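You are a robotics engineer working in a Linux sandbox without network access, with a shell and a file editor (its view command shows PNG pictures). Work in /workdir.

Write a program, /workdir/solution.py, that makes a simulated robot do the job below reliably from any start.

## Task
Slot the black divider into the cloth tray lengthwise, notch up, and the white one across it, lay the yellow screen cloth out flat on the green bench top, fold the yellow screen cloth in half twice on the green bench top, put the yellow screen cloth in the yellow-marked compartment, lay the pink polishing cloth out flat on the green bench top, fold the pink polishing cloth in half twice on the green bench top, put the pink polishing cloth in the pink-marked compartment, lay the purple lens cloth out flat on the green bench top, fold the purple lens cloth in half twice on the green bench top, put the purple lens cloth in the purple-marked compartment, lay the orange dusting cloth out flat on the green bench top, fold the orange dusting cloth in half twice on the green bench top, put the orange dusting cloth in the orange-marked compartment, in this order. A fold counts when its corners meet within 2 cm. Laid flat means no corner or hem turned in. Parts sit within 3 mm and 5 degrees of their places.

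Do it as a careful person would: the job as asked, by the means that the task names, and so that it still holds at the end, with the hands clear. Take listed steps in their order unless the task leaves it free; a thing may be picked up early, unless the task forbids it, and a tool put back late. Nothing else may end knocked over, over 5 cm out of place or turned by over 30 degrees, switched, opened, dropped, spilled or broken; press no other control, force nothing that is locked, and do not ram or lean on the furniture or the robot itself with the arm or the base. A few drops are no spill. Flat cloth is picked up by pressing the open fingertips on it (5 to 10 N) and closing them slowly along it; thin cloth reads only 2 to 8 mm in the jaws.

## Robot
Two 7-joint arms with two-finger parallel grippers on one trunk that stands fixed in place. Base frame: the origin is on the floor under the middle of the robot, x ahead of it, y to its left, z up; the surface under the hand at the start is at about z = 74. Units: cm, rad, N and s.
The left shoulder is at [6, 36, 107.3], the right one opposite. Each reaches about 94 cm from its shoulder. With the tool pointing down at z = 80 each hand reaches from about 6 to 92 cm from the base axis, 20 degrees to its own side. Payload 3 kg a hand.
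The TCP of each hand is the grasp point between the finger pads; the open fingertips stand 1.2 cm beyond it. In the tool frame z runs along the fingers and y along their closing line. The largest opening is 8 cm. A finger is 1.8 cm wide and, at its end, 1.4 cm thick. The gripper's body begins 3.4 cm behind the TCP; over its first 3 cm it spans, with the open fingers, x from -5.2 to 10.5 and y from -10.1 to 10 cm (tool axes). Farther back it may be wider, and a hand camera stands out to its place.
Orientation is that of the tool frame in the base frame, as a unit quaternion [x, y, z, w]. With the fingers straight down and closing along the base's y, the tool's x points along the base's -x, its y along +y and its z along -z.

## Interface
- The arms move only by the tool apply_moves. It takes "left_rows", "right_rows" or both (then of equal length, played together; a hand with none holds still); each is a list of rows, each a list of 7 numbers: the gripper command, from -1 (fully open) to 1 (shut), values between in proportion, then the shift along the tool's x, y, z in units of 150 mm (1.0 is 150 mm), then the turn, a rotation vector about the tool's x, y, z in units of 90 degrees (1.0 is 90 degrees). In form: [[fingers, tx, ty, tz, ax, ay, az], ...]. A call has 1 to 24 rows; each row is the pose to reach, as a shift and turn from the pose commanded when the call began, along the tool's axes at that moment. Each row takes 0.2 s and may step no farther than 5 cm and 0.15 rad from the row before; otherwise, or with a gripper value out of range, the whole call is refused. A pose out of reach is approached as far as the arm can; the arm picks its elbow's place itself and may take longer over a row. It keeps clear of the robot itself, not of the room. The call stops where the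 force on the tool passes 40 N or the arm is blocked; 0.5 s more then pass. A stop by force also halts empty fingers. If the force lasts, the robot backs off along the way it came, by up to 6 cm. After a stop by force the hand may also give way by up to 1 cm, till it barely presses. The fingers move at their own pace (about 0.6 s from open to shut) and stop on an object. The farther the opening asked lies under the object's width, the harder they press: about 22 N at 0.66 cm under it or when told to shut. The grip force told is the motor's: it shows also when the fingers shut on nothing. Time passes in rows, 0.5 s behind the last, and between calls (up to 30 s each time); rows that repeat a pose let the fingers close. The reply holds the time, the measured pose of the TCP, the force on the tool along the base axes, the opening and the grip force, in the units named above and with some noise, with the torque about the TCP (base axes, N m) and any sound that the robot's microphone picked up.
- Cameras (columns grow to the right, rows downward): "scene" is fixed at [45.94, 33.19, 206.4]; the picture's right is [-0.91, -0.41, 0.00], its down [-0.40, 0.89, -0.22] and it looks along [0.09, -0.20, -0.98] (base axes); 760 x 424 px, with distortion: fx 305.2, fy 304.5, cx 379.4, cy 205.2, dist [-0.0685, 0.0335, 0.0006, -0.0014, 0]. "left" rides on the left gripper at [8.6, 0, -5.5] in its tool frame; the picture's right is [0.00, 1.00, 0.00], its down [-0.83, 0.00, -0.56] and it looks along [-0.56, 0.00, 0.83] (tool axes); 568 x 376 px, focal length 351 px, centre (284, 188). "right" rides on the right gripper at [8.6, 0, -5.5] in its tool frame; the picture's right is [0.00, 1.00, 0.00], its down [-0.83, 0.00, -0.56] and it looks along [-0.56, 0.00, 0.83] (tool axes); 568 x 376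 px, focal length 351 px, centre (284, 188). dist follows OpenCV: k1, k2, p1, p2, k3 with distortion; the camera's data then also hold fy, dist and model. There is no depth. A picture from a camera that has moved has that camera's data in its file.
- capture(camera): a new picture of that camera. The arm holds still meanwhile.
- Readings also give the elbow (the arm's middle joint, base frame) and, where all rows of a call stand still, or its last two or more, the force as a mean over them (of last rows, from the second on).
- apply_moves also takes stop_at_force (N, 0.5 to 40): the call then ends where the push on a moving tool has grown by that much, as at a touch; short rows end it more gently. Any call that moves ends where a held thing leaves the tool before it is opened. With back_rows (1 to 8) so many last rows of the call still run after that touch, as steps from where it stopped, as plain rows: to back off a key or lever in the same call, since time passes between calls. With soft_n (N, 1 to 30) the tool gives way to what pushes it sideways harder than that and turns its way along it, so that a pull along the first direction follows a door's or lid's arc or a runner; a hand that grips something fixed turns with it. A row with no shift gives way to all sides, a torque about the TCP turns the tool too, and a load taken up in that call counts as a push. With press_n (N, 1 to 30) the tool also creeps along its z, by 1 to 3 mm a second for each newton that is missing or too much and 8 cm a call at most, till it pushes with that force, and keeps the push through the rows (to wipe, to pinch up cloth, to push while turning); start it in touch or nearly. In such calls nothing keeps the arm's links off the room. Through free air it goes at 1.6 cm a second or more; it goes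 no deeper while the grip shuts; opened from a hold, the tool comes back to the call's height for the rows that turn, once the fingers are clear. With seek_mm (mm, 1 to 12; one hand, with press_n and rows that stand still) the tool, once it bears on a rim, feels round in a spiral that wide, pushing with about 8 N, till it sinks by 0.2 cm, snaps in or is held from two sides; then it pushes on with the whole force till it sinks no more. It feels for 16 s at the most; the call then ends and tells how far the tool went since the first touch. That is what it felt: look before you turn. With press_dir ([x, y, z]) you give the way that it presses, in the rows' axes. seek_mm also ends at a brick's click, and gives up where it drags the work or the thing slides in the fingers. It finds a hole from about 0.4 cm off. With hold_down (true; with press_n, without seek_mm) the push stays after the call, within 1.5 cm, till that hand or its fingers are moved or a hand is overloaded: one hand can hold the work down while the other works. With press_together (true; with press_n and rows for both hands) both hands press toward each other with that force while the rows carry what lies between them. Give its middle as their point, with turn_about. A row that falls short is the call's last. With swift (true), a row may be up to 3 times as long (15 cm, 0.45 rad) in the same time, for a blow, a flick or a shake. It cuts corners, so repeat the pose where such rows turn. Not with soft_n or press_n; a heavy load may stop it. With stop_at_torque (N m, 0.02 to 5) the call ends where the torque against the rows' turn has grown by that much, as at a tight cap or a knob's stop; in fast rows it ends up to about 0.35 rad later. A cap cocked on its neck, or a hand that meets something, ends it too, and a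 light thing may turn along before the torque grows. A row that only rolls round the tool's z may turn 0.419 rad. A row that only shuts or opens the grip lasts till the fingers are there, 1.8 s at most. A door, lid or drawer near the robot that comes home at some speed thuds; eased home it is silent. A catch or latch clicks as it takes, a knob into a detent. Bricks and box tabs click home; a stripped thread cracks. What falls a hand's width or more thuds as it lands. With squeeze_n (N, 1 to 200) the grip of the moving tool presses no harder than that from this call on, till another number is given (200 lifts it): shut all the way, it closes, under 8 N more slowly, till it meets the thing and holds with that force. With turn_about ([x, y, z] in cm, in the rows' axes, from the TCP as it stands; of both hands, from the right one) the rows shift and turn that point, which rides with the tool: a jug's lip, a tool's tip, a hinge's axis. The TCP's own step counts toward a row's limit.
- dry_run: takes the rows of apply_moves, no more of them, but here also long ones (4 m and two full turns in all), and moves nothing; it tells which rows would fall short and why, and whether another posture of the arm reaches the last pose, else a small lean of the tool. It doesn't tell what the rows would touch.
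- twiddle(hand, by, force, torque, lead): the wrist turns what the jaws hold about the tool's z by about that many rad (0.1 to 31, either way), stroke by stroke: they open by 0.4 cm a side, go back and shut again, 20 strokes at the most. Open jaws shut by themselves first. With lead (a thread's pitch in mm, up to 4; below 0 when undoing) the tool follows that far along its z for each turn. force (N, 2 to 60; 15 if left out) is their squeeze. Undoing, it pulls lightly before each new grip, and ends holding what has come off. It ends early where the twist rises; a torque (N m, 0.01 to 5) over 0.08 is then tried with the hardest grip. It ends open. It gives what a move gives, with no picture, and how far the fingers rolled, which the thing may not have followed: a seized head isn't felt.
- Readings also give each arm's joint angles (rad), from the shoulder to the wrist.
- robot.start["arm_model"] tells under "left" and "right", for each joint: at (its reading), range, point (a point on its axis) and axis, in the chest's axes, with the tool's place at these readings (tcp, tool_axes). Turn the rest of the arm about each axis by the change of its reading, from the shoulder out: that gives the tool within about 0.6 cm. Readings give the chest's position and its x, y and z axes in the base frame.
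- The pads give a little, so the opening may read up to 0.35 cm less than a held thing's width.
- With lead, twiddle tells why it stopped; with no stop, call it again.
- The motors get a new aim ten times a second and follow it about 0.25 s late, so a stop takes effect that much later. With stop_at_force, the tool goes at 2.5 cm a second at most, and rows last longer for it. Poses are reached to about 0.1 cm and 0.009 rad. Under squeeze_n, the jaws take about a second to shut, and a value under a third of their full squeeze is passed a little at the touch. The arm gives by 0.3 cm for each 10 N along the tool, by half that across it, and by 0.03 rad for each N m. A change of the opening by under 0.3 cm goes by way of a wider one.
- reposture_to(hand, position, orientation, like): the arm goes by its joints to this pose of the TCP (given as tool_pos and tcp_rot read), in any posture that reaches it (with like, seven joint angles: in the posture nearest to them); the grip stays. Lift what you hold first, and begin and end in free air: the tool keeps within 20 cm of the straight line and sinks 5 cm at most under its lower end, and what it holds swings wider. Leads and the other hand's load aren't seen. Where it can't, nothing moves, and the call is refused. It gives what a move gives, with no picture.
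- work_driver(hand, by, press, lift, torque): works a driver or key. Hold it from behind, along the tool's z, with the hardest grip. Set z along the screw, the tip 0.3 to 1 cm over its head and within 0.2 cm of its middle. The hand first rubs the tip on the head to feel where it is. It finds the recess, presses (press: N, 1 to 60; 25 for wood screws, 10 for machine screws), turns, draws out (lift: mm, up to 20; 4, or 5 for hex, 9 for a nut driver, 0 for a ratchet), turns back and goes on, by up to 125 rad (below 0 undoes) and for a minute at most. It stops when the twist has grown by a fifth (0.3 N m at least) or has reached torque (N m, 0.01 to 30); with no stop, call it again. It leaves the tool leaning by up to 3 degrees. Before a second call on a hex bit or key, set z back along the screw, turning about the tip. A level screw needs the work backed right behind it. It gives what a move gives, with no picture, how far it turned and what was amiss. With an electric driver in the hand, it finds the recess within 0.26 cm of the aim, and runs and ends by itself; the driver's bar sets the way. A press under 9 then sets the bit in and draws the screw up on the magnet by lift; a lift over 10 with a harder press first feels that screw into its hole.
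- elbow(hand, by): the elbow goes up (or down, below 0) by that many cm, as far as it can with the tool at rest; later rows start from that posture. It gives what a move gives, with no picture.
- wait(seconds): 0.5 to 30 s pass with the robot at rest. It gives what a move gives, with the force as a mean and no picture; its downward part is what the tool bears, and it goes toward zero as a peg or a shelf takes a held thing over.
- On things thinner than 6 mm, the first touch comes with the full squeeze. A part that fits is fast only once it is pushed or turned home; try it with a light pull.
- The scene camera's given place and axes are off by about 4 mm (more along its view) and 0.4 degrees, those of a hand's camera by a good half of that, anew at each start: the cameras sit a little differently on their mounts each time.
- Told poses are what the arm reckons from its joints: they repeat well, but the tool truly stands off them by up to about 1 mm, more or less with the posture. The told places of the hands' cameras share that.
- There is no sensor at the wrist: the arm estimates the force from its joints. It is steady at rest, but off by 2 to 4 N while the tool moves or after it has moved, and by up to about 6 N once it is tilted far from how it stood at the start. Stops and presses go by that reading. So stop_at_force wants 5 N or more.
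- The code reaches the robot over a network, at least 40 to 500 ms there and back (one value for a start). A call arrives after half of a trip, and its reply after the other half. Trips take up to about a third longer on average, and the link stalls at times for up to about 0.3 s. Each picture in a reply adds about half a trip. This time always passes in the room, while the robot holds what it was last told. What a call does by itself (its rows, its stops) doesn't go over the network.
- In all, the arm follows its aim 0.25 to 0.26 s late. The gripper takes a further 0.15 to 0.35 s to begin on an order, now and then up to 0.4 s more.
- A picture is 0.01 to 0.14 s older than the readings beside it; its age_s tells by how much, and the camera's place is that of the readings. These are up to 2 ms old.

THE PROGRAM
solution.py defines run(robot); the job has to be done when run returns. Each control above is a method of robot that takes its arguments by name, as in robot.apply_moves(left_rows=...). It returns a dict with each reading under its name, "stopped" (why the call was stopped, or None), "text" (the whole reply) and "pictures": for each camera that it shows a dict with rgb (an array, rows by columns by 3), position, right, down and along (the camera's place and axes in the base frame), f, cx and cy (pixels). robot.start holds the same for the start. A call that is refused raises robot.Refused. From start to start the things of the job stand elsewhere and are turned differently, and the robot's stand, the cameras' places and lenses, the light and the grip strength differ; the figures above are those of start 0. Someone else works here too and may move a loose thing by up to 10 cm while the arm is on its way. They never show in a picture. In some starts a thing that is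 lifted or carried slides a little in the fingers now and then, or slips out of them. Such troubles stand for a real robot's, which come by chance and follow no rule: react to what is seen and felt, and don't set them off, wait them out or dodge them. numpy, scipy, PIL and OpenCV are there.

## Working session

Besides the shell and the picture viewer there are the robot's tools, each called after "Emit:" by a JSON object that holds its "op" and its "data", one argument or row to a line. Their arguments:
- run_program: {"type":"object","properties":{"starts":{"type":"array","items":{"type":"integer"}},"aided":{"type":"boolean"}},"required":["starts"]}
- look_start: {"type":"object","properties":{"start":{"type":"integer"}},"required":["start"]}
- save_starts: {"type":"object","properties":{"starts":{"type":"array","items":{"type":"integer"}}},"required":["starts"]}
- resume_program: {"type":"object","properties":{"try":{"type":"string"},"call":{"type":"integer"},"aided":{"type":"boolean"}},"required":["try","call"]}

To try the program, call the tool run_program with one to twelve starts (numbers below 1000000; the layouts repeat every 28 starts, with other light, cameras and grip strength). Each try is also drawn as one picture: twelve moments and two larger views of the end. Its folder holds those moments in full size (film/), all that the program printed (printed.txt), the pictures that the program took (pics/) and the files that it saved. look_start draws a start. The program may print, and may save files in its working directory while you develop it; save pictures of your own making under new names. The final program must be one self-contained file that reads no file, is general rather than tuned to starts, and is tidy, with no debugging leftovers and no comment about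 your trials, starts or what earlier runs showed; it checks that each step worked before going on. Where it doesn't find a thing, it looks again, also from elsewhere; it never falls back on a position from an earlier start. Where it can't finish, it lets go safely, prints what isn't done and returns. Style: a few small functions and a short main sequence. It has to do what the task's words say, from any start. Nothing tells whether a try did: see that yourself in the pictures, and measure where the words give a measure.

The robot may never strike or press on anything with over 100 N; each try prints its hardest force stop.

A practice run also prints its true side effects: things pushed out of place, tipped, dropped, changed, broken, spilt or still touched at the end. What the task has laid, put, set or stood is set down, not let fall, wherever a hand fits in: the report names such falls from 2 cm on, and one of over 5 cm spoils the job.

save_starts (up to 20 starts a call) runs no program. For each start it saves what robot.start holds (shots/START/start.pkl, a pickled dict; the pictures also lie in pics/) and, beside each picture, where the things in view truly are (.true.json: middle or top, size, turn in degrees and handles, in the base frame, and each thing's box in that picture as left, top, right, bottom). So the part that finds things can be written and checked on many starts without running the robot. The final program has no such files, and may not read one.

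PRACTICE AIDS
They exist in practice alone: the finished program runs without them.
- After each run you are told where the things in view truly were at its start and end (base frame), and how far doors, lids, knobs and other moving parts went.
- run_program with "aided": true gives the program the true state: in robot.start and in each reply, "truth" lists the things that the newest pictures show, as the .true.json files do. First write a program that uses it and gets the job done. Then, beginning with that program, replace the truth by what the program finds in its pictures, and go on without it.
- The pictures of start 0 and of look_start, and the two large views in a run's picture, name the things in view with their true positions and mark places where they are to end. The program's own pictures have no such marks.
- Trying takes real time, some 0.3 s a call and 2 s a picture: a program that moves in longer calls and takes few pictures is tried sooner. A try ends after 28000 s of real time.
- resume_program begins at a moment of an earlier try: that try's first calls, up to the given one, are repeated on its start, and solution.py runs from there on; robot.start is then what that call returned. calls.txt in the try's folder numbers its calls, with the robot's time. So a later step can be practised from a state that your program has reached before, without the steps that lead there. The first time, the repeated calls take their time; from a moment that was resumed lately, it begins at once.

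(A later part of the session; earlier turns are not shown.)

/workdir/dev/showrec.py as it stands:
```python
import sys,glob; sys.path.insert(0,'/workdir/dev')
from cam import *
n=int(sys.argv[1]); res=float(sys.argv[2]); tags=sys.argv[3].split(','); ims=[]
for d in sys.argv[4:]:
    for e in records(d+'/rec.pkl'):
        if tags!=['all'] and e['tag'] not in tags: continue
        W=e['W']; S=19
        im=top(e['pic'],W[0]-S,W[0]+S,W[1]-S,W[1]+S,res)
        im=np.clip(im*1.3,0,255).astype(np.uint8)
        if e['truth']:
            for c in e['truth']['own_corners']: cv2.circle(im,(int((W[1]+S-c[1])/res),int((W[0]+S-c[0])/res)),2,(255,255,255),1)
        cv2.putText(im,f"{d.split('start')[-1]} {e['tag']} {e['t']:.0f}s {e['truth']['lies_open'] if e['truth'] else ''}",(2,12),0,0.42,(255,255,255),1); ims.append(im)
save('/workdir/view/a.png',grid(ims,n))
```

```bash
cd /workdir && sed -n 420,540p src/4_cloth.py; cat src/5_main.py; cat src/9_dbg.py
```

```text
    """Lift the flat cloth by the middles of two hems and draw it down doubled; returns its new outline."""
    near_left, near_right, far_right, far_left = see_rectangle(outline)
    left, right = (near_left + far_left) / 2, (near_right + far_right) / 2
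    spots = pair(left + 1.75 * unit(right - left), right + 1.75 * unit(left - right), gap=7.7)
    onward = towards(STRIP_ANGLE + 90)
    pinch(rig, spots)
    carry(rig, spots, onward, [(0, 3)], pace=1.5)
    check_grip(rig, *SIDE)
    carry(rig, spots, onward, [(0, 14)], pace=2)
    ends = abreast(site.work + 3 * onward, CLOTH_SIDE - 3.1, STRIP_ANGLE + 90)
    swing_round(rig, ends, onward, -15, 14)
    carry(rig, ends, onward, [(-15, 11), (-13, 8.5), (-9, 6.8), (-5.5, 4.5), (-2, 2.2), (0, 1)], pace=2)
    carry(rig, ends, onward, [(0, 1, 2), (0, 1, 4), (0, 1), (0, 1), (1.5, 2.5), (3, 5)])
    NOW["tag"] = "f1"  #dbg
    outline = survey(rig, site, colour, site.work)
    if misshape(outline, FOLDED_SIDE, CLOTH_SIDE) > 1.1:
        raise Mishap("the first fold is uneven")
    return outline


def corner_of(box, index):
    """A corner of a box and the direction that halves its angle."""
    return box[index], unit(unit(box[index - 1] - box[index]) + unit(box[index - 3] - box[index]))


def turn_over(rig, box):
    """Lift the far end of a doubled cloth by both corners and lay it onto the near end."""
    along, across = unit(box[2] + box[3] - box[0] - box[1]), unit(box[3] - box[2])
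    rig.move({"left": [pose(box[3] + 12 * LEFTWARD, BENCH_Z + 20, pitch=0)]})
    order(rig, box); rel(rig, "strip", box[2], along)  #dbg
    if take_corners(rig, {"right": box[2]}, -along, 2):
        rel(rig, "scooped", box[2], along); shot(rig, "right", "scoop")  #dbg
        rig.move({"right": [pose(box[2] - 1.7 * along + 1.1 * across, TOUCH_Z + 1.6, heading(across), 24, 0)]}, pace=1)
        pinch(rig, {"left": corner_spot("left", box[3] - 0.7 * across, turned(-along, 10), 1.6, 2.6, lean=5)}, 0.7, 0.12)
        shot(rig, "left", "scoop")  #dbg
    check_grip(rig, *SIDE)
    start = np.array([rig.place(hand)[:2] for hand in SIDE])
    end = box[:2] + turned(np.array([[4.2, -0.9], [2.6, 1.4]]), heading(along))
    arc = [(pair(*(start + share * (end - start)), lean=22), rise)
           for share, rise in ((0, 2), (0.1, 5), (0.3, 7.5), (0.55, 8), (0.8, 5.5), (0.95, 2.3), (1, 1.1))]
    rig.move({hand: [spots[hand] + [0, 0, rise, 0, 0, 0, 0] for spots, rise in arc] for hand in SIDE}, pace=2)
    grips(rig, SIDE); rel(rig, "land", box[1], along); shot(rig, "right", "land"); shot(rig, "left", "land")  #dbg
    carry(rig, arc[-1][0], -along, [(gap / 2 - 0.5, 1.1, gap) for gap in range(1, 6)] + [(2.5, 1.1), (6, 1.1), (6, 6)], pace=1.2)


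def top_corner(rig, colour, near, inward):
    """The outermost corner of a folded cloth and the corner of its top layer, seen from close by."""
    rig.move({"right": [view_pose(np.append(near + 4 * inward, BENCH_Z + 1.5), 20, heading(inward), 10), pose(gap=8)]}, hold=1)
    picture = rig.look("right")
    whole, top = see_cloth(picture, colour), see_top_layer(picture, colour, BENCH_Z + 0.8)
    keep_close(rig, picture, near, inward)  #dbg
    if whole is None or top is None or cv2.contourArea(top) < 0.55 * FOLDED_SIDE ** 2:
        raise Mishap("the top layer is turned back")
    return whole[np.argmin(whole @ inward)], top[np.argmin(top @ inward)] - 0.3 * inward


def match_corners(rig, colour, near, inward):
    """Draw the top layer of a twice folded cloth along till its corner lies on the others."""
    for _ in range(3):
        near, top = top_corner(rig, colour, near, inward)
        rel(rig, f"top {turned(top - near, 45 - heading(inward))}", near, turned(inward, -45))  #dbg
        shift = near + 0.3 * inward - top
        if norm(shift) < 0.9:
            return
        slide(rig, "right", top + 2.4 * inward, shift, heading(inward))
    raise Mishap("the corners do not meet")


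def fold_second(rig, site, colour, outline):
    """Fold the doubled cloth end onto end; returns its new outline."""
    box = see_rectangle(outline, STRIP_ANGLE)
    turn_over(rig, box)
    rig.move({"left": [pose(box[0] + [4, 16], BENCH_Z + 22, pitch=0)]})
    match_corners(rig, colour, *corner_of(box, 1))
    NOW["tag"] = "f2"  #dbg
    outline = survey(rig, site, colour, (box[0] + box[1] + box.mean(axis=0)) / 3)
    if misshape(outline, FOLDED_SIDE, FOLDED_SIDE) > TUNE("f2", 1.5):
        raise Mishap("the second fold is uneven")
    return outline


def stow(rig, site, colour, outline):
    """Lift the folded cloth by the middle of its last crease and draw it down into its compartment."""
    rel(rig, "before", middle_of(outline), towards(STRIP_ANGLE))  #dbg
    site.marks = find_marks(rig, "right", site.marks)
    place = site.marks[TUNE("to", colour)]
    box = see_rectangle(outline, STRIP_ANGLE)
    inward = turned(unit(box[3] - box[2]), 90)
    take_crease(rig, (box[2] + box[3]) / 2, inward)
    film(rig, rig.place("right") - [0, 0, 6], -85, 40)  #dbg
    yaw = wrap(tray_pose(site.marks)[1], 90)
    onward = towards(yaw + 90) * np.sign(site.tray[1] - place[1])
    end = {"right": pose(place + 5 * onward, TOUCH_Z + 0.4, yaw, 0, 0)}
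    carry(rig, end, onward, [(-17.5, 17)], smooth=True, hold=3)
    film(rig, np.append(place, 79), -125, 30); rel(rig, "hang", rig.place("right")[:2], onward)  #dbg
    carry(rig, end, onward, [(-17.5, 11.6), (-11, 11.4), (-7, 9), (-3, 5), (-0.5, 2), (0, 1)], pace=2)
    film(rig); rel(rig, "drape", place, onward)  #dbg
    carry(rig, end, onward, [(-0.5, 1, 1), (-0.8, 1, 2), (-0.8, 1), (-0.8, 1), (-0.5, 2.5), (0.5, 5)])
    film(rig); TUNE("film", 0) and rig.move({"left": [resting("left")]})  #dbg
    rig.move({"right": [view_pose(np.append(place, TRAY_FLOOR_Z), 38, 60, -30), pose(gap=8)]})
    picture = rig.look("right")
    outline = see_cloth(picture, colour, TRAY_FLOOR_Z + 0.8)
    NOW["tag"] = "in"; keep_survey(rig, picture, outline, place); rel(rig, "stowed", place, onward)  #dbg
    if outline is None or norm(middle_of(outline) - place) > 2.5 or misshape(outline, FOLDED_SIDE, FOLDED_SIDE) > 1.5:
        raise Mishap("the cloth does not lie folded in its compartment")


def set_down(rig, site):
    """Lower whatever cloth the hands hold onto the work area, open them and lift them clear."""
    keeper = max(SIDE, key=lambda hand: rig.holds(hand) * rig.place(hand)[2])
    if rig.holds(keeper) and rig.place(keeper)[2] > BENCH_Z + 5:
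        free = OTHER[keeper]
        away = rig.place(free)[:2] - 10 * towards(rig.aim[free][3])
        rig.move({free: [pose(gap=8), pose(), pose(), pose(away, max(rig.place(free)[2], BENCH_Z + 22)), resting(free)]})
        rig.move({keeper: [pose(z=max(rig.place(keeper)[2] - 15, BENCH_Z + 18), pitch=0, roll=0)]})
        put_down(rig, keeper, site.work + 6 * LEFTWARD)
    rig.move({hand: [pose(gap=4), pose(), pose(), pose(z=max(rig.place(hand)[2], BENCH_Z + 16)),
                     pose(rig.place(hand)[:2] + 10 * SIDE[hand] * LEFTWARD), resting(hand)] for hand in SIDE})


# ------------------------------------------------------------------ the job

def clear_work_area(rig, site):
    """The orange cloth comes last but lies in the way: heap it at the back of the bench."""
    for shade in DIVIDERS:
        site.stands[shade] = find_divider(rig, "right", shade, site.stand)
    find_cloth(rig, site, "orange")
    put_down(rig, pick_up(rig, site, "orange"), site.tray + [35, 65])


def do_cloth(rig, site, colour):
    NOW.update(col=colour, tag="lay")  #dbg
    outline = lay_flat(rig, site, colour)
    outline = fold_first(rig, site, colour, outline)
    outline = fold_second(rig, site, colour, outline)
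    stow(rig, site, colour, outline)


def persist(step, rig, site, *what, tries=6):
    """Do a step, starting it afresh after each mishap."""
    for tries_left in reversed(range(TUNE("tries", tries))):
        try:
            return step(rig, site, *what)
        except Mishap as mishap:
            log("MISHAP", rig.state["t"], what, mishap)  #dbg
            set_down(rig, site)
            if not tries_left:
                raise


def run(robot):
    rig = Rig(robot)
    steps = [(fit_divider, shade, "divider") for shade in DIVIDERS] + [(do_cloth, colour, "cloth") for colour in COLOURS]
    steps = steps[TUNE("first", 0):TUNE("steps", 6)]  #dbg
    try:
        site = Site(find_marks(rig, "right"))
        for hand in ("right", "left"):
            calibrate(rig, hand, site.tray)
        log("MOUNT", {h: m.round(3).tolist() for h, m in rig.mount.items()})  #dbg
        persist(clear_work_area, rig, site)
        while steps:
            persist(steps[0][0], rig, site, steps[0][1])
            log("DONE", steps[0][1], rig.state["t"])  #dbg
            steps.pop(0)
        rig.move({hand: [resting(hand)] for hand in SIDE})
    except Mishap as mishap:
        print(f"Stopped because {mishap}. Not done:", ", ".join(f"the {name} {kind}" for _, name, kind in steps))
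import pickle, traceback
np.set_printoptions(precision=2, suppress=True, linewidth=220, legacy='1.25')
NOW = dict(col='orange', shade='black', tag='', tune={}); REC = []; VIEWS = []
def log(*a):
    with open('log.txt', 'a') as f: print(*[round(float(x), 2) if isinstance(x, (float, np.floating)) else x for x in a], file=f)
def TUNE(k, v): return NOW['tune'].get(k, v)
def truth(rig, key, field='centre'):
    for t in rig.state.get('truth', []):
        if t['name'].startswith(key) and field in t: return t
def tc(rig): return truth(rig, NOW['col'], 'own_corners')
def trace(rig, tracks, options):
    s = rig.state
    miss = {h: float(norm(rig.place(h) - t[-1, :3])) for h, t in tracks.items()}
    with open('trace.txt', 'a') as f:
        print(s['t'], *[f"{h[0]} {rig.measured(h)} F{np.array(s[h+'_force'])} q{np.array(s[h+'_joint angles'])}" for h in tracks], options, s['stopped'] or '', file=f)
    if not options and not s['stopped'] and (max(miss.values()) > 0.6): log('   !!', s['t'], miss, (s['stopped'] or '')[:100])
    for l in s['text'].split('\n'):
        if 'sound' in l.lower() or 'heard' in l.lower(): log('   SOUND', s['t'], l[:100])
def thing(rig, hand, tag):
    t = truth(rig, NOW['shade']); y = truth(rig, 'cloth tray')
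    log('   ', tag, rig.state['t'], rig.place(hand), 'F', np.array(rig.state[hand + '_force']), t and (t['centre'], t.get('yaw'), t.get('tilt')), y and y['centre'][:2])
def divider_error(rig, hand, shade, middle, angle):
    NOW['shade'] = shade; t = truth(rig, shade)
    log('divider', shade, hand, middle, angle, t and turned(middle - t['centre'][:2], -t['yaw']))
def grips(rig, hands):
    t = tc(rig); out = []
    for h in hands:
        d = (np.array(t['own_corners']) - rig.place(h)) @ rig.axes(h) if t else np.zeros((1, 3))
        out += [rig.width(h), rig.state[h + '_grasp_force'], d[np.argmin(norm(d))].round(1)]
    log('   grips', *out)
def corners(rig, tag):
    t = tc(rig)
    if t: log('   corners', tag, t['own_corners'])
def aim_error(rig, hand, p, turn):
    t = tc(rig)
    if t:
        c = np.array(t['own_corners']); log('   aim turn', round(turn), 'corner', ((c - p) @ rig.axes(hand))[np.argmin(norm(c - p))].round(1), 'drops', np.sort(HANG_Z - c[:, 2]))
def small(p): return dict(p, rgb=cv2.imencode('.png', p['rgb'])[1])
def keep_view(rig, holder, picture, turn):
    t = tc(rig)
    with open('views.pkl', 'ab') as f: pickle.dump(dict(pic=small(picture), turn=turn, holder=holder, col=NOW['col'], t=rig.state['t'], corners=t and t['own_corners']), f)
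def spread_of(t):
    c = np.array(t['own_corners']); return np.sort(norm(c[:, None] - c)[np.triu_indices(4, 1)]).round(1)
def keep_survey(rig, picture, outline, work):
    t = tc(rig)
    with open('rec.pkl', 'ab') as f: pickle.dump(dict(pic=small(picture), truth=t, col=NOW['col'], tag=NOW['tag'], W=work, t=rig.state['t']), f)
    log(' survey', NOW['col'], NOW['tag'], 't', rig.state['t'], 'area', outline is not None and round(cv2.contourArea(outline)), t and (t['lies_open'], t['top_z']), t and spread_of(t))


N = [0]
def shot(rig, hand, name):
    p = rig.look(hand); N[0] += 1; im = p['rgb'][::-1, ::-1, ::-1][:280, 24:544] if not TUNE('zoom', 0) else cv2.resize(p['rgb'][::-1, ::-1, ::-1][:150, 144:424], (520, 280))
    cv2.imwrite(f'x_{N[0]:02d}{hand[0]}{name}.png', cv2.resize(np.clip(im * (110 / im.mean()), 0, 255).astype(np.uint8), None, fx=.55, fy=.55, interpolation=cv2.INTER_AREA))
_run = run
def run(robot):
    try: _run(robot)
    except Exception: log(traceback.format_exc())

def rel(rig, tag, origin, along):
    t = tc(rig)
    if t: log('   rel', tag, turned(np.array(t['own_corners'])[NOW.get('order', [0, 1, 2, 3])] - [*origin, 74], -heading(along)).round(1).tolist(), spread_of(t)[-1])
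def keep_close(rig, picture, near, inward):
    with open('close.pkl', 'ab') as f: pickle.dump(dict(pic=small(picture), truth=tc(rig), col=NOW['col'], order=NOW.get('order'), near=near, inward=inward, t=rig.state['t']), f)

def side_shot(rig, hand, target, yaw, pitch, dist):
    rig.move({hand: [view_pose(target, dist, yaw, pitch)]}); shot(rig, hand, 'side')

def film(rig, target=None, yaw=0, pitch=0, dist=48, hand='left'):
    if not TUNE('film', 0): return
    if target is not None: rig.move({hand: [view_pose(target, dist, yaw, pitch)]})
    N[0] += 1; im = rig.look(hand)['rgb'][::-1, ::-1, ::-1][110:266, 179:389]
    cv2.imwrite(f'x_{N[0]:02d}film.png', cv2.resize(np.clip(im * (110 / im.mean()), 0, 255).astype(np.uint8), None, fx=4/3, fy=4/3))

def order(rig, box):
    t = tc(rig)
    if t:
        c = np.array(t['own_corners']); k = np.argsort(norm(c[:, :2] - box[2]))
        NOW['order'] = sorted(k[:2], key=lambda i: c[i, 2]) + sorted(k[2:], key=lambda i: -c[i, 2])
```

```bash
cd /workdir && cat src/2_vision.py src/3_tray.py
```

```text
# ------------------------------------------------------------------ vision

# Lowest hue, highest hue and lowest saturation.
TINTS = {"yellow": (42, 80, 0.45), "pink": (305, 358, 0.22), "purple": (238, 290, 0.25),
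         "orange": (5, 28.5, 0.42), "green": (130, 190, 0.3), "brown": (28.5, 48, 0.27)}


def remounted(picture, error):
    """The picture with its camera shifted and turned by an error given in the camera's axes."""
    axes = np.array([picture["right"], picture["down"], picture["along"]], float)
    right, down, along = Rotation.from_rotvec(error[3:], degrees=True).as_matrix() @ axes
    return dict(picture, position=picture["position"] + error[:3] @ axes, right=right, down=down, along=along)


def project(picture, points):
    """Pixels at which 3D points show."""
    seen = (points - picture["position"]) @ np.array([picture["right"], picture["down"], picture["along"]]).T
    return picture["f"] * seen[:, :2] / np.maximum(seen[:, 2:], 1e-3) + [picture["cx"] - 0.5, picture["cy"] - 0.5]


def rays(picture, pixels):
    slope = (np.reshape(pixels, (-1, 2)) - [picture["cx"] - 0.5, picture["cy"] - 0.5]) / picture["f"]
    return slope @ np.array([picture["right"], picture["down"]]) + picture["along"]


def on_level(picture, pixels, z):
    """Where pixels lie on the level plane at height z."""
    ray, eye = rays(picture, pixels), picture["position"]
    return np.float32(eye[:2] + ray[:, :2] * (z - eye[2]) / np.minimum(ray[:, 2:], -1e-3))


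def hsv(picture):
    return cv2.split(cv2.cvtColor(cv2.GaussianBlur(np.float32(picture["rgb"]) / 255, (0, 0), 0.8), cv2.COLOR_RGB2HSV))


def tint_mask(picture, colour, against_grey=False):
    low, high, pale = TINTS[colour]
    if against_grey:
        cast = np.median(picture["rgb"], axis=(0, 1))
        picture = dict(picture, rgb=picture["rgb"] / cast * cast.mean())
        low, high, pale = low - 6, high + 8, 0.2
    hue, saturation, value = hsv(picture)
    return np.uint8((hue > low) & (hue < high) & (saturation > pale) & (saturation * value > 0.03))


def square(size):
    return np.ones((size, size), np.uint8)


def contours(mask, mode=cv2.RETR_EXTERNAL):
    return [c for c in cv2.findContours(mask, mode, cv2.CHAIN_APPROX_NONE)[0] if len(c) > 40]


def middle_of(outline):
    moments = cv2.moments(np.float32(outline))
    return np.array([moments["m10"], moments["m01"]]) / moments["m00"]


def see_marks(picture):
    """Middles of the tray's coloured frames that show whole, by colour."""
    marks = {}
    for colour in COLOURS:
        for contour in contours(tint_mask(picture, colour), cv2.RETR_LIST):
            outline = on_level(picture, contour, TRAY_FLOOR_Z)
            area, box = cv2.contourArea(outline), np.prod(cv2.minAreaRect(outline)[1])
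            if cv2.contourArea(contour, oriented=True) > 0 and 85 < area < 135 and area > 0.93 * box:
                marks[colour] = middle_of(outline)
    return marks


def see_bars(picture, shade, top_z):
    """Black or white bars standing over the bench, each as (middle, direction, length) of its top edge."""
    _, saturation, value = hsv(picture)
    green = tint_mask(picture, "green")
    if not green.any():
        return []
    ground = green | tint_mask(picture, "brown")
    bright = value > 0.7 * np.median(value[green > 0])
    bars = []
    for contour in contours(cv2.morphologyEx(np.uint8((saturation < 0.27) & (bright == (shade == "white"))),
                                             cv2.MORPH_OPEN, square(3))):
        blob = cv2.drawContours(np.zeros_like(green), [contour], 0, 1, -1)
        around = cv2.dilate(blob, square(11)) > cv2.dilate(blob, square(7))
        outline = on_level(picture, contour, top_z)
        _, size, angle = cv2.minAreaRect(outline)
        if max(size) < 12 or min(size) > 7 or ground[around].mean() < 0.55:
            continue
        angle += 90 * (size[0] < size[1])
        along, across = turned(outline - picture["position"][:2], -angle).T
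        far = np.percentile(across, 90 if across.mean() > 0 else 10)
        middle = [(along.min() + along.max()) / 2, far - 0.15 * np.sign(far)]
        bars.append((picture["position"][:2] + turned(middle, angle), angle, np.ptp(along)))
    return bars


def see_cloth(picture, colour, z=BENCH_Z + 0.15):
    """Outline of a cloth that lies at height z, or None."""
    core = cv2.morphologyEx(tint_mask(picture, colour), cv2.MORPH_OPEN, square(3))
    solid = cv2.erode(core, square(21))
    outlines = [on_level(picture, contour, z) for contour in contours(core)
                if (cv2.drawContours(np.zeros_like(core), [contour], 0, 1, -1) & solid).any()]
    outlines = [outline for outline in outlines if 25 < cv2.contourArea(outline) < 900]
    return max(outlines, key=cv2.contourArea, default=None)


def see_top_layer(picture, colour, z):
    """Outline of the largest patch of a cloth that no hem crosses, or None."""
    cloth = tint_mask(picture, colour)
    if not cloth.any():
        return None
    steepness = np.hypot(*np.gradient(np.log(cv2.GaussianBlur(np.float32(picture["rgb"]).sum(axis=2), (0, 0), 1.1) + 10)))
    hems = cv2.drawContours(np.zeros_like(cloth), contours(np.uint8(steepness > 3.5 * np.median(steepness[cloth > 0])), cv2.RETR_LIST), -1, 1)
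    patches = contours(cv2.morphologyEx(np.uint8(cloth > hems), cv2.MORPH_OPEN, cv2.getStructuringElement(cv2.MORPH_ELLIPSE, (9, 9))))
    return on_level(picture, max(patches, key=cv2.contourArea), z) if patches else None


def see_notch(picture, middle, angle, z):
    """Where a bar's face is cut through at height z, or None."""
    along = np.arange(-8, 8, 0.04)
    points = np.array([[*(middle + step * towards(angle)), z + rise] for rise in (-0.3, 0, 0.3) for step in along])
    pixels = np.float32(project(picture, points)).reshape(3, -1, 2)
    face = cv2.remap(np.float32(picture["rgb"]), pixels, None, cv2.INTER_LINEAR).mean(axis=0)
    before, after = np.roll(face, 16, axis=0), np.roll(face, -16, axis=0)
    narrowness = norm(face - (before + after) / 2) - norm(before - after)
    peak = narrowness.argmax()
    contrast = norm(face - (before + after)[peak] / 2) * (np.abs(along - along[peak]) < 0.64)
    log("   notch", narrowness[peak], along[peak])  #dbg
    return middle + along[contrast > contrast.max() / 2].mean() * towards(angle) if narrowness[peak] > 18 else None


def see_corners(outline):
    """Sharp outward corners of an outline, each as (tip, one edge's direction, the other's)."""
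    ring = outline if cv2.contourArea(outline, oriented=True) > 0 else outline[::-1]
    ring = np.vstack([ring, ring[:1]])
    run = np.append(0, np.cumsum(norm(np.diff(ring, axis=0))))
    ring = np.column_stack([np.interp(np.arange(0, run[-1], 0.1), run, column) for column in ring.T])
    ahead = unit(np.roll(ring, -35, axis=0) - np.roll(ring, -6, axis=0))
    behind = unit(np.roll(ring, 35, axis=0) - np.roll(ring, 6, axis=0))
    chord = unit(np.roll(ring, -20, axis=0) - np.roll(ring, 20, axis=0))
    bulge = np.sum((ring - np.roll(ring, 20, axis=0)) * turned(chord, -90), axis=1)
    peaks = (bulge > 0.8) & (bulge == np.max([np.roll(bulge, shift) for shift in range(-15, 16)], axis=0))
    return list(zip(ring[peaks], ahead[peaks], behind[peaks]))


def see_rectangle(outline, ahead=0):
    """Corners of the four-sided fit to an outline, looking ahead: near left, near right, far right, far left."""
    middle, _, angle = cv2.minAreaRect(outline)
    angle = ahead + wrap(angle - ahead, 90)
    lines = []
    for quarter in range(4):
        out, along = turned(outline - middle, -angle - 90 - 90 * quarter).T
        side = (out > 0.5 * out.max()) & (np.abs(along) < 0.8 * along.max())
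        slope, offset = np.polyfit(along[side], out[side], 1)
        lines.append([*turned([1, -slope], angle + 90 + 90 * quarter), -offset])
    meets = np.cross(lines, np.roll(lines, -1, axis=0))
    return middle + meets[:, :2] / meets[:, 2:]


# ------------------------------------------------------- tray and dividers

# Length, direction in the tray and height of the notch's middle over the lower edge.
DIVIDERS = {"black": (34.2, 0, 2.7), "white": (32.2, 90, 0.7)}
DIVIDER_HEIGHT = 3.4
STAND_Z = BENCH_Z + 0.8
GRIP_HEIGHT = 2.2
GRIP_OFFSET = 2.2


def resting(hand):
    return pose((44, 38) if hand == "left" else (44, -60), 106, -60 * SIDE[hand], 0, 0, 8)


def look_at(rig, hand, xy, turn=0, distance=50):
    """Picture of a place on the bench, from as nearly above as the arm reaches."""
    xy = np.array(xy, float)
    pitch = np.interp(reach(hand, xy), [45, 85], [-25, 8])
    view = view_pose(np.append(xy, BENCH_Z), distance, bearing(hand, xy) + turn, pitch)
    rig.move({hand: [view], OTHER[hand]: [resting(OTHER[hand])]})
    rig.raise_elbows()
    return rig.look(hand)


def tray_pose(marks):
    """Middle of the tray and the direction of its long side."""
    corners = np.array(list(marks.values()))
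    spokes = sorted(corners - corners.mean(axis=0), key=heading)
    sides = spokes[0] + spokes[1], spokes[1] + spokes[2]
    long_side, short_side = sorted(sides, key=norm, reverse=True)
    angle = heading(long_side)
    return corners.mean(axis=0), angle + wrap(heading(short_side) - angle, 90) / 2


class Site:
    """Where things on the bench were last seen."""

    def __init__(self, marks):
        self.marks = marks
        self.stands = {}
        self.cloths = {}
        self.right_edge = self.tray[1] - 24

    @property
    def tray(self):
        return tray_pose(self.marks)[0]

    @property
    def stand(self):
        return np.mean([middle for middle, _ in self.stands.values()] or [self.tray + [24, 25]], axis=0)

    @property
    def work(self):
        """Middle of the free patch of bench beside the tray."""
        return np.array([48, max(self.tray[1] + 38, 0)])

    def note_cloths(self, picture):
        """Keep and return the outlines of the cloths that a picture shows on the bench."""
        seen = {colour: see_cloth(picture, colour) for colour in COLOURS}
        self.cloths = {colour: outline for colour, outline in seen.items()
                       if outline is not None and middle_of(outline)[1] > self.right_edge}
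        return self.cloths

    def room_at(self, xy):
        """How far a place is from the walls and bars that a finger must not come down on."""
        run = np.linspace(-17, 17, 35)[:, None]
        tray, angle = tray_pose(self.marks)
        walls = [(tray + offset * towards(side + 90), side) for side in (angle, angle + 90) for offset in (-17, 0, 17)]
        return min(norm(middle + run * towards(side) - xy).min() for middle, side in walls + list(self.stands.values()))


def find_marks(rig, hand, known=None):
    """All four marks of the tray. Once their pattern is known, seeing two of them is enough."""
    guess = tray_pose(known)[0] if known else (45, -30)
    places = [guess, (45, -42), (45, -18), (58, -30)]
    for attempt in range(8):
        seen = see_marks(look_at(rig, hand, places.pop(0), (0, 20, -20)[attempt % 3] - 20 * (hand == "left")))
        log("   marks", seen)  #dbg
        if len(seen) == len(COLOURS):
            return seen
        if known and seen:
            before, now = (np.array([marks[colour] for colour in seen]) for marks in (known, seen))
            angle = heading(now[-1] - now[0]) - heading(before[-1] - before[0])
            return {colour: now.mean(axis=0) + turned(xy - before.mean(axis=0), angle) for colour, xy in known.items()}
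        places.insert(0 if seen else len(places), np.mean(list(seen.values()), axis=0) if seen else guess)
    raise Mishap("the tray was not found")


def calibrate(rig, hand, tray):
    """Find how the hand's camera really sits, from the tray's marks seen from several sides."""
    pictures = [look_at(rig, hand, tray, turn, distance) for turn, distance in ((50, 52), (0, 42), (-50, 52))]
    sights = [(picture, COLOURS.index(colour), project(picture, np.array([[*xy, TRAY_FLOOR_Z]])))
              for picture in pictures for colour, xy in see_marks(picture).items()]

    def misfit(unknown):
        marks = np.column_stack([tray + unknown[6:].reshape(4, 2), [TRAY_FLOOR_Z] * 4])
        misses = [project(remounted(picture, unknown[:6]), marks[[mark]]) - pixel for picture, mark, pixel in sights]
        return np.append(misses, 1.5 * unknown[:6])

    rig.mount[hand] = rig.mount[hand] + least_squares(misfit, np.zeros(14)).x[:6]
    fit = least_squares(misfit, np.zeros(14)); log("calib", hand, len(sights), fit.x[:6], "rms", fit.fun[:-6].std().round(2), "tray", tray + fit.x[6:].reshape(4, 2).mean(0))  #dbg


def find_divider(rig, hand, shade, guess):
    """Middle and direction of a divider in its stand, with its notch the right way up."""
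    length, _, notch_height = DIVIDERS[shade]
    for place in (guess, (68, -20), (68, 5), (55, -5)):
        picture = look_at(rig, hand, place, -bearing(hand, np.array(place)) / 2)
        for closer in range(4):
            bars = [bar for bar in see_bars(picture, shade, STAND_Z + DIVIDER_HEIGHT) if bar[2] < length + 2]
            log("   bars", shade, bars)  #dbg
            if not bars:
                break
            middle, angle, seen = max(bars, key=lambda bar: bar[2])
            if closer and seen > length / 2 and norm(middle - place) < 3:
                notch = see_notch(picture, middle, angle, STAND_Z + notch_height)
                if notch is not None:
                    return notch, angle
            place = middle
            rig.move({hand: [view_pose(np.append(place, STAND_Z + 3), 33 + closer, wrap(angle + 90, 180), 2 * closer)]})
            picture = rig.look(hand)
    raise Mishap(f"the {shade} divider was not found")


def divider_grip(hand, middle, angle):
    """Where and at what yaw a hand holds a divider, clear of the notch."""
    facing = bearing(hand, middle) - 20 * SIDE[hand]
    yaw = facing + wrap(angle - facing, 180)
    return middle - GRIP_OFFSET * towards(yaw), yaw


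def take_divider(rig, hand, middle, angle):
    xy, yaw = divider_grip(hand, middle, angle)
    rig.move({hand: [pose(xy - 3 * unit(xy - SHOULDER[hand]), BENCH_Z + 14, yaw, 0, 0, 3), pose(xy, STAND_Z + 5.5)]})
    if not rig.move({hand: [pose(z=STAND_Z + GRIP_HEIGHT)]}, stop_at_force=8):
        rig.move({hand: [pose(gap=1), pose(gap=0)]}, hold=1)
    rig.move({hand: [pose(z=STAND_Z + GRIP_HEIGHT + 2), pose(z=TRAY_RIM_Z + 7)]}, pace=2)
    log("  took", rig.width(hand))  #dbg


def lower_divider(rig, hand, middle, angle, floor_z):
    """Lower a divider to a floor, feeling it into the slots that it meets; tells whether it got there.

    If only one end sinks, the hand tilts, and the next attempt is made a little toward that end.
    """
    xy, yaw = divider_grip(hand, middle, angle)
    home = floor_z + GRIP_HEIGHT
    for _ in range(3):
        rig.move({hand: [pose(xy, home + 9, yaw, 0, 0), pose(z=home + 5)]}, pace=3.5)
        rig.move({hand: [pose(z=home - 0.1)]}, pace=0.3, stop_at_force=8)
        thing(rig, hand, "down")  #dbg
        if rig.place(hand)[2] > home + 0.5:
            rig.feel_in(hand)
        if rig.place(hand)[2] < home + 0.5 and abs((rig.place(hand)[:2] - xy) @ towards(yaw + 90)) < 0.3:
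            return True
        xy = xy - 0.3 * np.sign(rig.measured(hand)[4]) * towards(yaw)
        rig.move({hand: [pose(z=home + 9)]}, pace=1)
    return False


def press_home(rig, hand):
    """Let go of a divider, press on its top edge and check its height."""
    top = TRAY_FLOOR_Z + DIVIDER_HEIGHT + TOUCH_Z - BENCH_Z
    rig.move({hand: [pose(gap=2), pose(), pose(z=top + 1.2), pose(), pose(gap=0)]}, pace=2)
    touched = rig.move({hand: [pose(z=top - 0.6)]}, pace=0.2, stop_at_force=7)
    height = rig.place(hand)[2] - top
    thing(rig, hand, f"pressed {touched} {height:.2f}")  #dbg
    rig.move({hand: [pose(z=top + 8), pose(gap=8)]})
    if not touched or abs(height) > 0.2:
        raise Mishap("a divider does not stand on the tray's floor")


def fit_divider(rig, site, shade):
    """Take a divider from its stand to its slots; if it will not go in, put it back."""
    middle, angle = site.stands[shade] = find_divider(rig, "right", shade, site.stand)
    hand = min(SIDE, key=lambda hand: max(reach(hand, middle), reach(hand, site.tray)))
    if hand == "left":
        middle, angle = find_divider(rig, hand, shade, middle)
    divider_error(rig, hand, shade, middle, angle)  #dbg
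    take_divider(rig, hand, middle, angle)
    for _ in range(3):
        site.marks = find_marks(rig, hand, site.marks)
        tray, tray_angle = tray_pose(site.marks)
        log("  tray", tray, tray_angle)  #dbg
        if not rig.holds(hand):
            raise Mishap(f"the {shade} divider is not in the fingers")
        if lower_divider(rig, hand, tray, tray_angle + DIVIDERS[shade][1], TRAY_FLOOR_Z):
            return press_home(rig, hand)
    lower_divider(rig, hand, middle, angle, STAND_Z)
    raise Mishap(f"the {shade} divider would not go in")
```

```bash
cd /workdir; cat dev/m4.py; cat dev/build.sh; cat dev/sum.sh; cat dev/v.sh; cat dev/two.sh
```

```text
NOW['tune'].update(steps=3, tries=2, f2=2.0)
_top = top_corner
def match_corners(rig, colour, near, inward):
    for k in range(3):
        with suppress(Mishap): _top(rig, colour, near, inward)
        c = np.array(tc(rig)['own_corners'])[NOW['order'], :2]; along = turned(inward, -45)
        rel(rig, "match", near, along)
        shift = c[2:].mean(0) + 0.6 * along - c[0]
        if norm(shift) > 5: raise Mishap("top far off")
        if norm(shift) < 0.6 or k == 2: return
        slide(rig, "right", c[0] + 2.4 * inward, shift, heading(inward))
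#!/bin/bash
cd /workdir; cat src/[1-8]*.py src/9_dbg.py $1 > solution.py; python3 -m py_compile solution.py && wc -l solution.py
#!/bin/bash
# one-line-per-event summary of a batch: dev/sum.sh 030 [regex]
cd /workdir; for d in runs/$1_*; do echo "== ${d#runs/}"; grep -E "${2:-MISHAP|DONE|survey|Error|Refused|!!|SOUND|elbow}" $d/log.txt | cut -c1-${3:-130}; done
#!/bin/bash
# dev/v.sh setupNN rN "dict(...)"
cd /workdir; (cat dev/$1.py dev/$2.py; echo "V = $3") > dev/m2.py; bash dev/build.sh dev/m2.py
#!/bin/bash
# newest resume: log, surveys in one row, shots under them
cd /workdir; python3 - <<'P'
import sys,glob,os,cv2,numpy as np
d=sorted(glob.glob('runs/*'))[-1]; rows=[]
print(''.join(l[:170].rstrip()+'\n' for l in open(d+'/log.txt') if 'elbow' not in l and 'marks' not in l),end='')
if os.path.exists(d+'/rec.pkl'): os.system(f'python3 dev/showrec.py 9 0.13 all {d}'); im=cv2.imread('view/a.png'); rows.append(im[:,im.any(axis=(0,2))])
ims=[cv2.imread(f) for f in sorted(glob.glob(d+'/x_*.png'))]
for k in range(0,len(ims),6):
    h=max(i.shape[0] for i in ims[k:k+6]); rows.append(np.hstack([cv2.copyMakeBorder(i,0,h-i.shape[0],0,0,0) for i in ims[k:k+6]]))
w=max(i.shape[1] for i in rows); cv2.imwrite('view/a.png',np.vstack([cv2.copyMakeBorder(i,0,0,0,w-i.shape[1],0) for i in rows]))
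P
date
```

```bash
cd /workdir && cat dev/showrec.py; python3 dev/showrec.py 9 0.16 lay runs/098_*; python3 -c "
import cv2; print(cv2.imread('/workdir/view/a.png').shape)"
```

```text
import sys,glob; sys.path.insert(0,'/workdir/dev')
from cam import *
n=int(sys.argv[1]); res=float(sys.argv[2]); tags=sys.argv[3].split(','); ims=[]
for d in sys.argv[4:]:
    for e in records(d+'/rec.pkl'):
        if tags!=['all'] and e['tag'] not in tags: continue
        W=e['W']; S=19
        im=top(e['pic'],W[0]-S,W[0]+S,W[1]-S,W[1]+S,res)
        im=np.clip(im*1.3,0,255).astype(np.uint8)
        if e['truth']:
            for c in e['truth']['own_corners']: cv2.circle(im,(int((W[1]+S-c[1])/res),int((W[0]+S-c[0])/res)),2,(255,255,255),1)
        cv2.putText(im,f"{d.split('start')[-1]} {e['tag']} {e['t']:.0f}s {e['truth']['lies_open'] if e['truth'] else ''}",(2,12),0,0.42,(255,255,255),1); ims.append(im)
save('/workdir/view/a.png',grid(ims,n))
(1904, 2142, 3)
```

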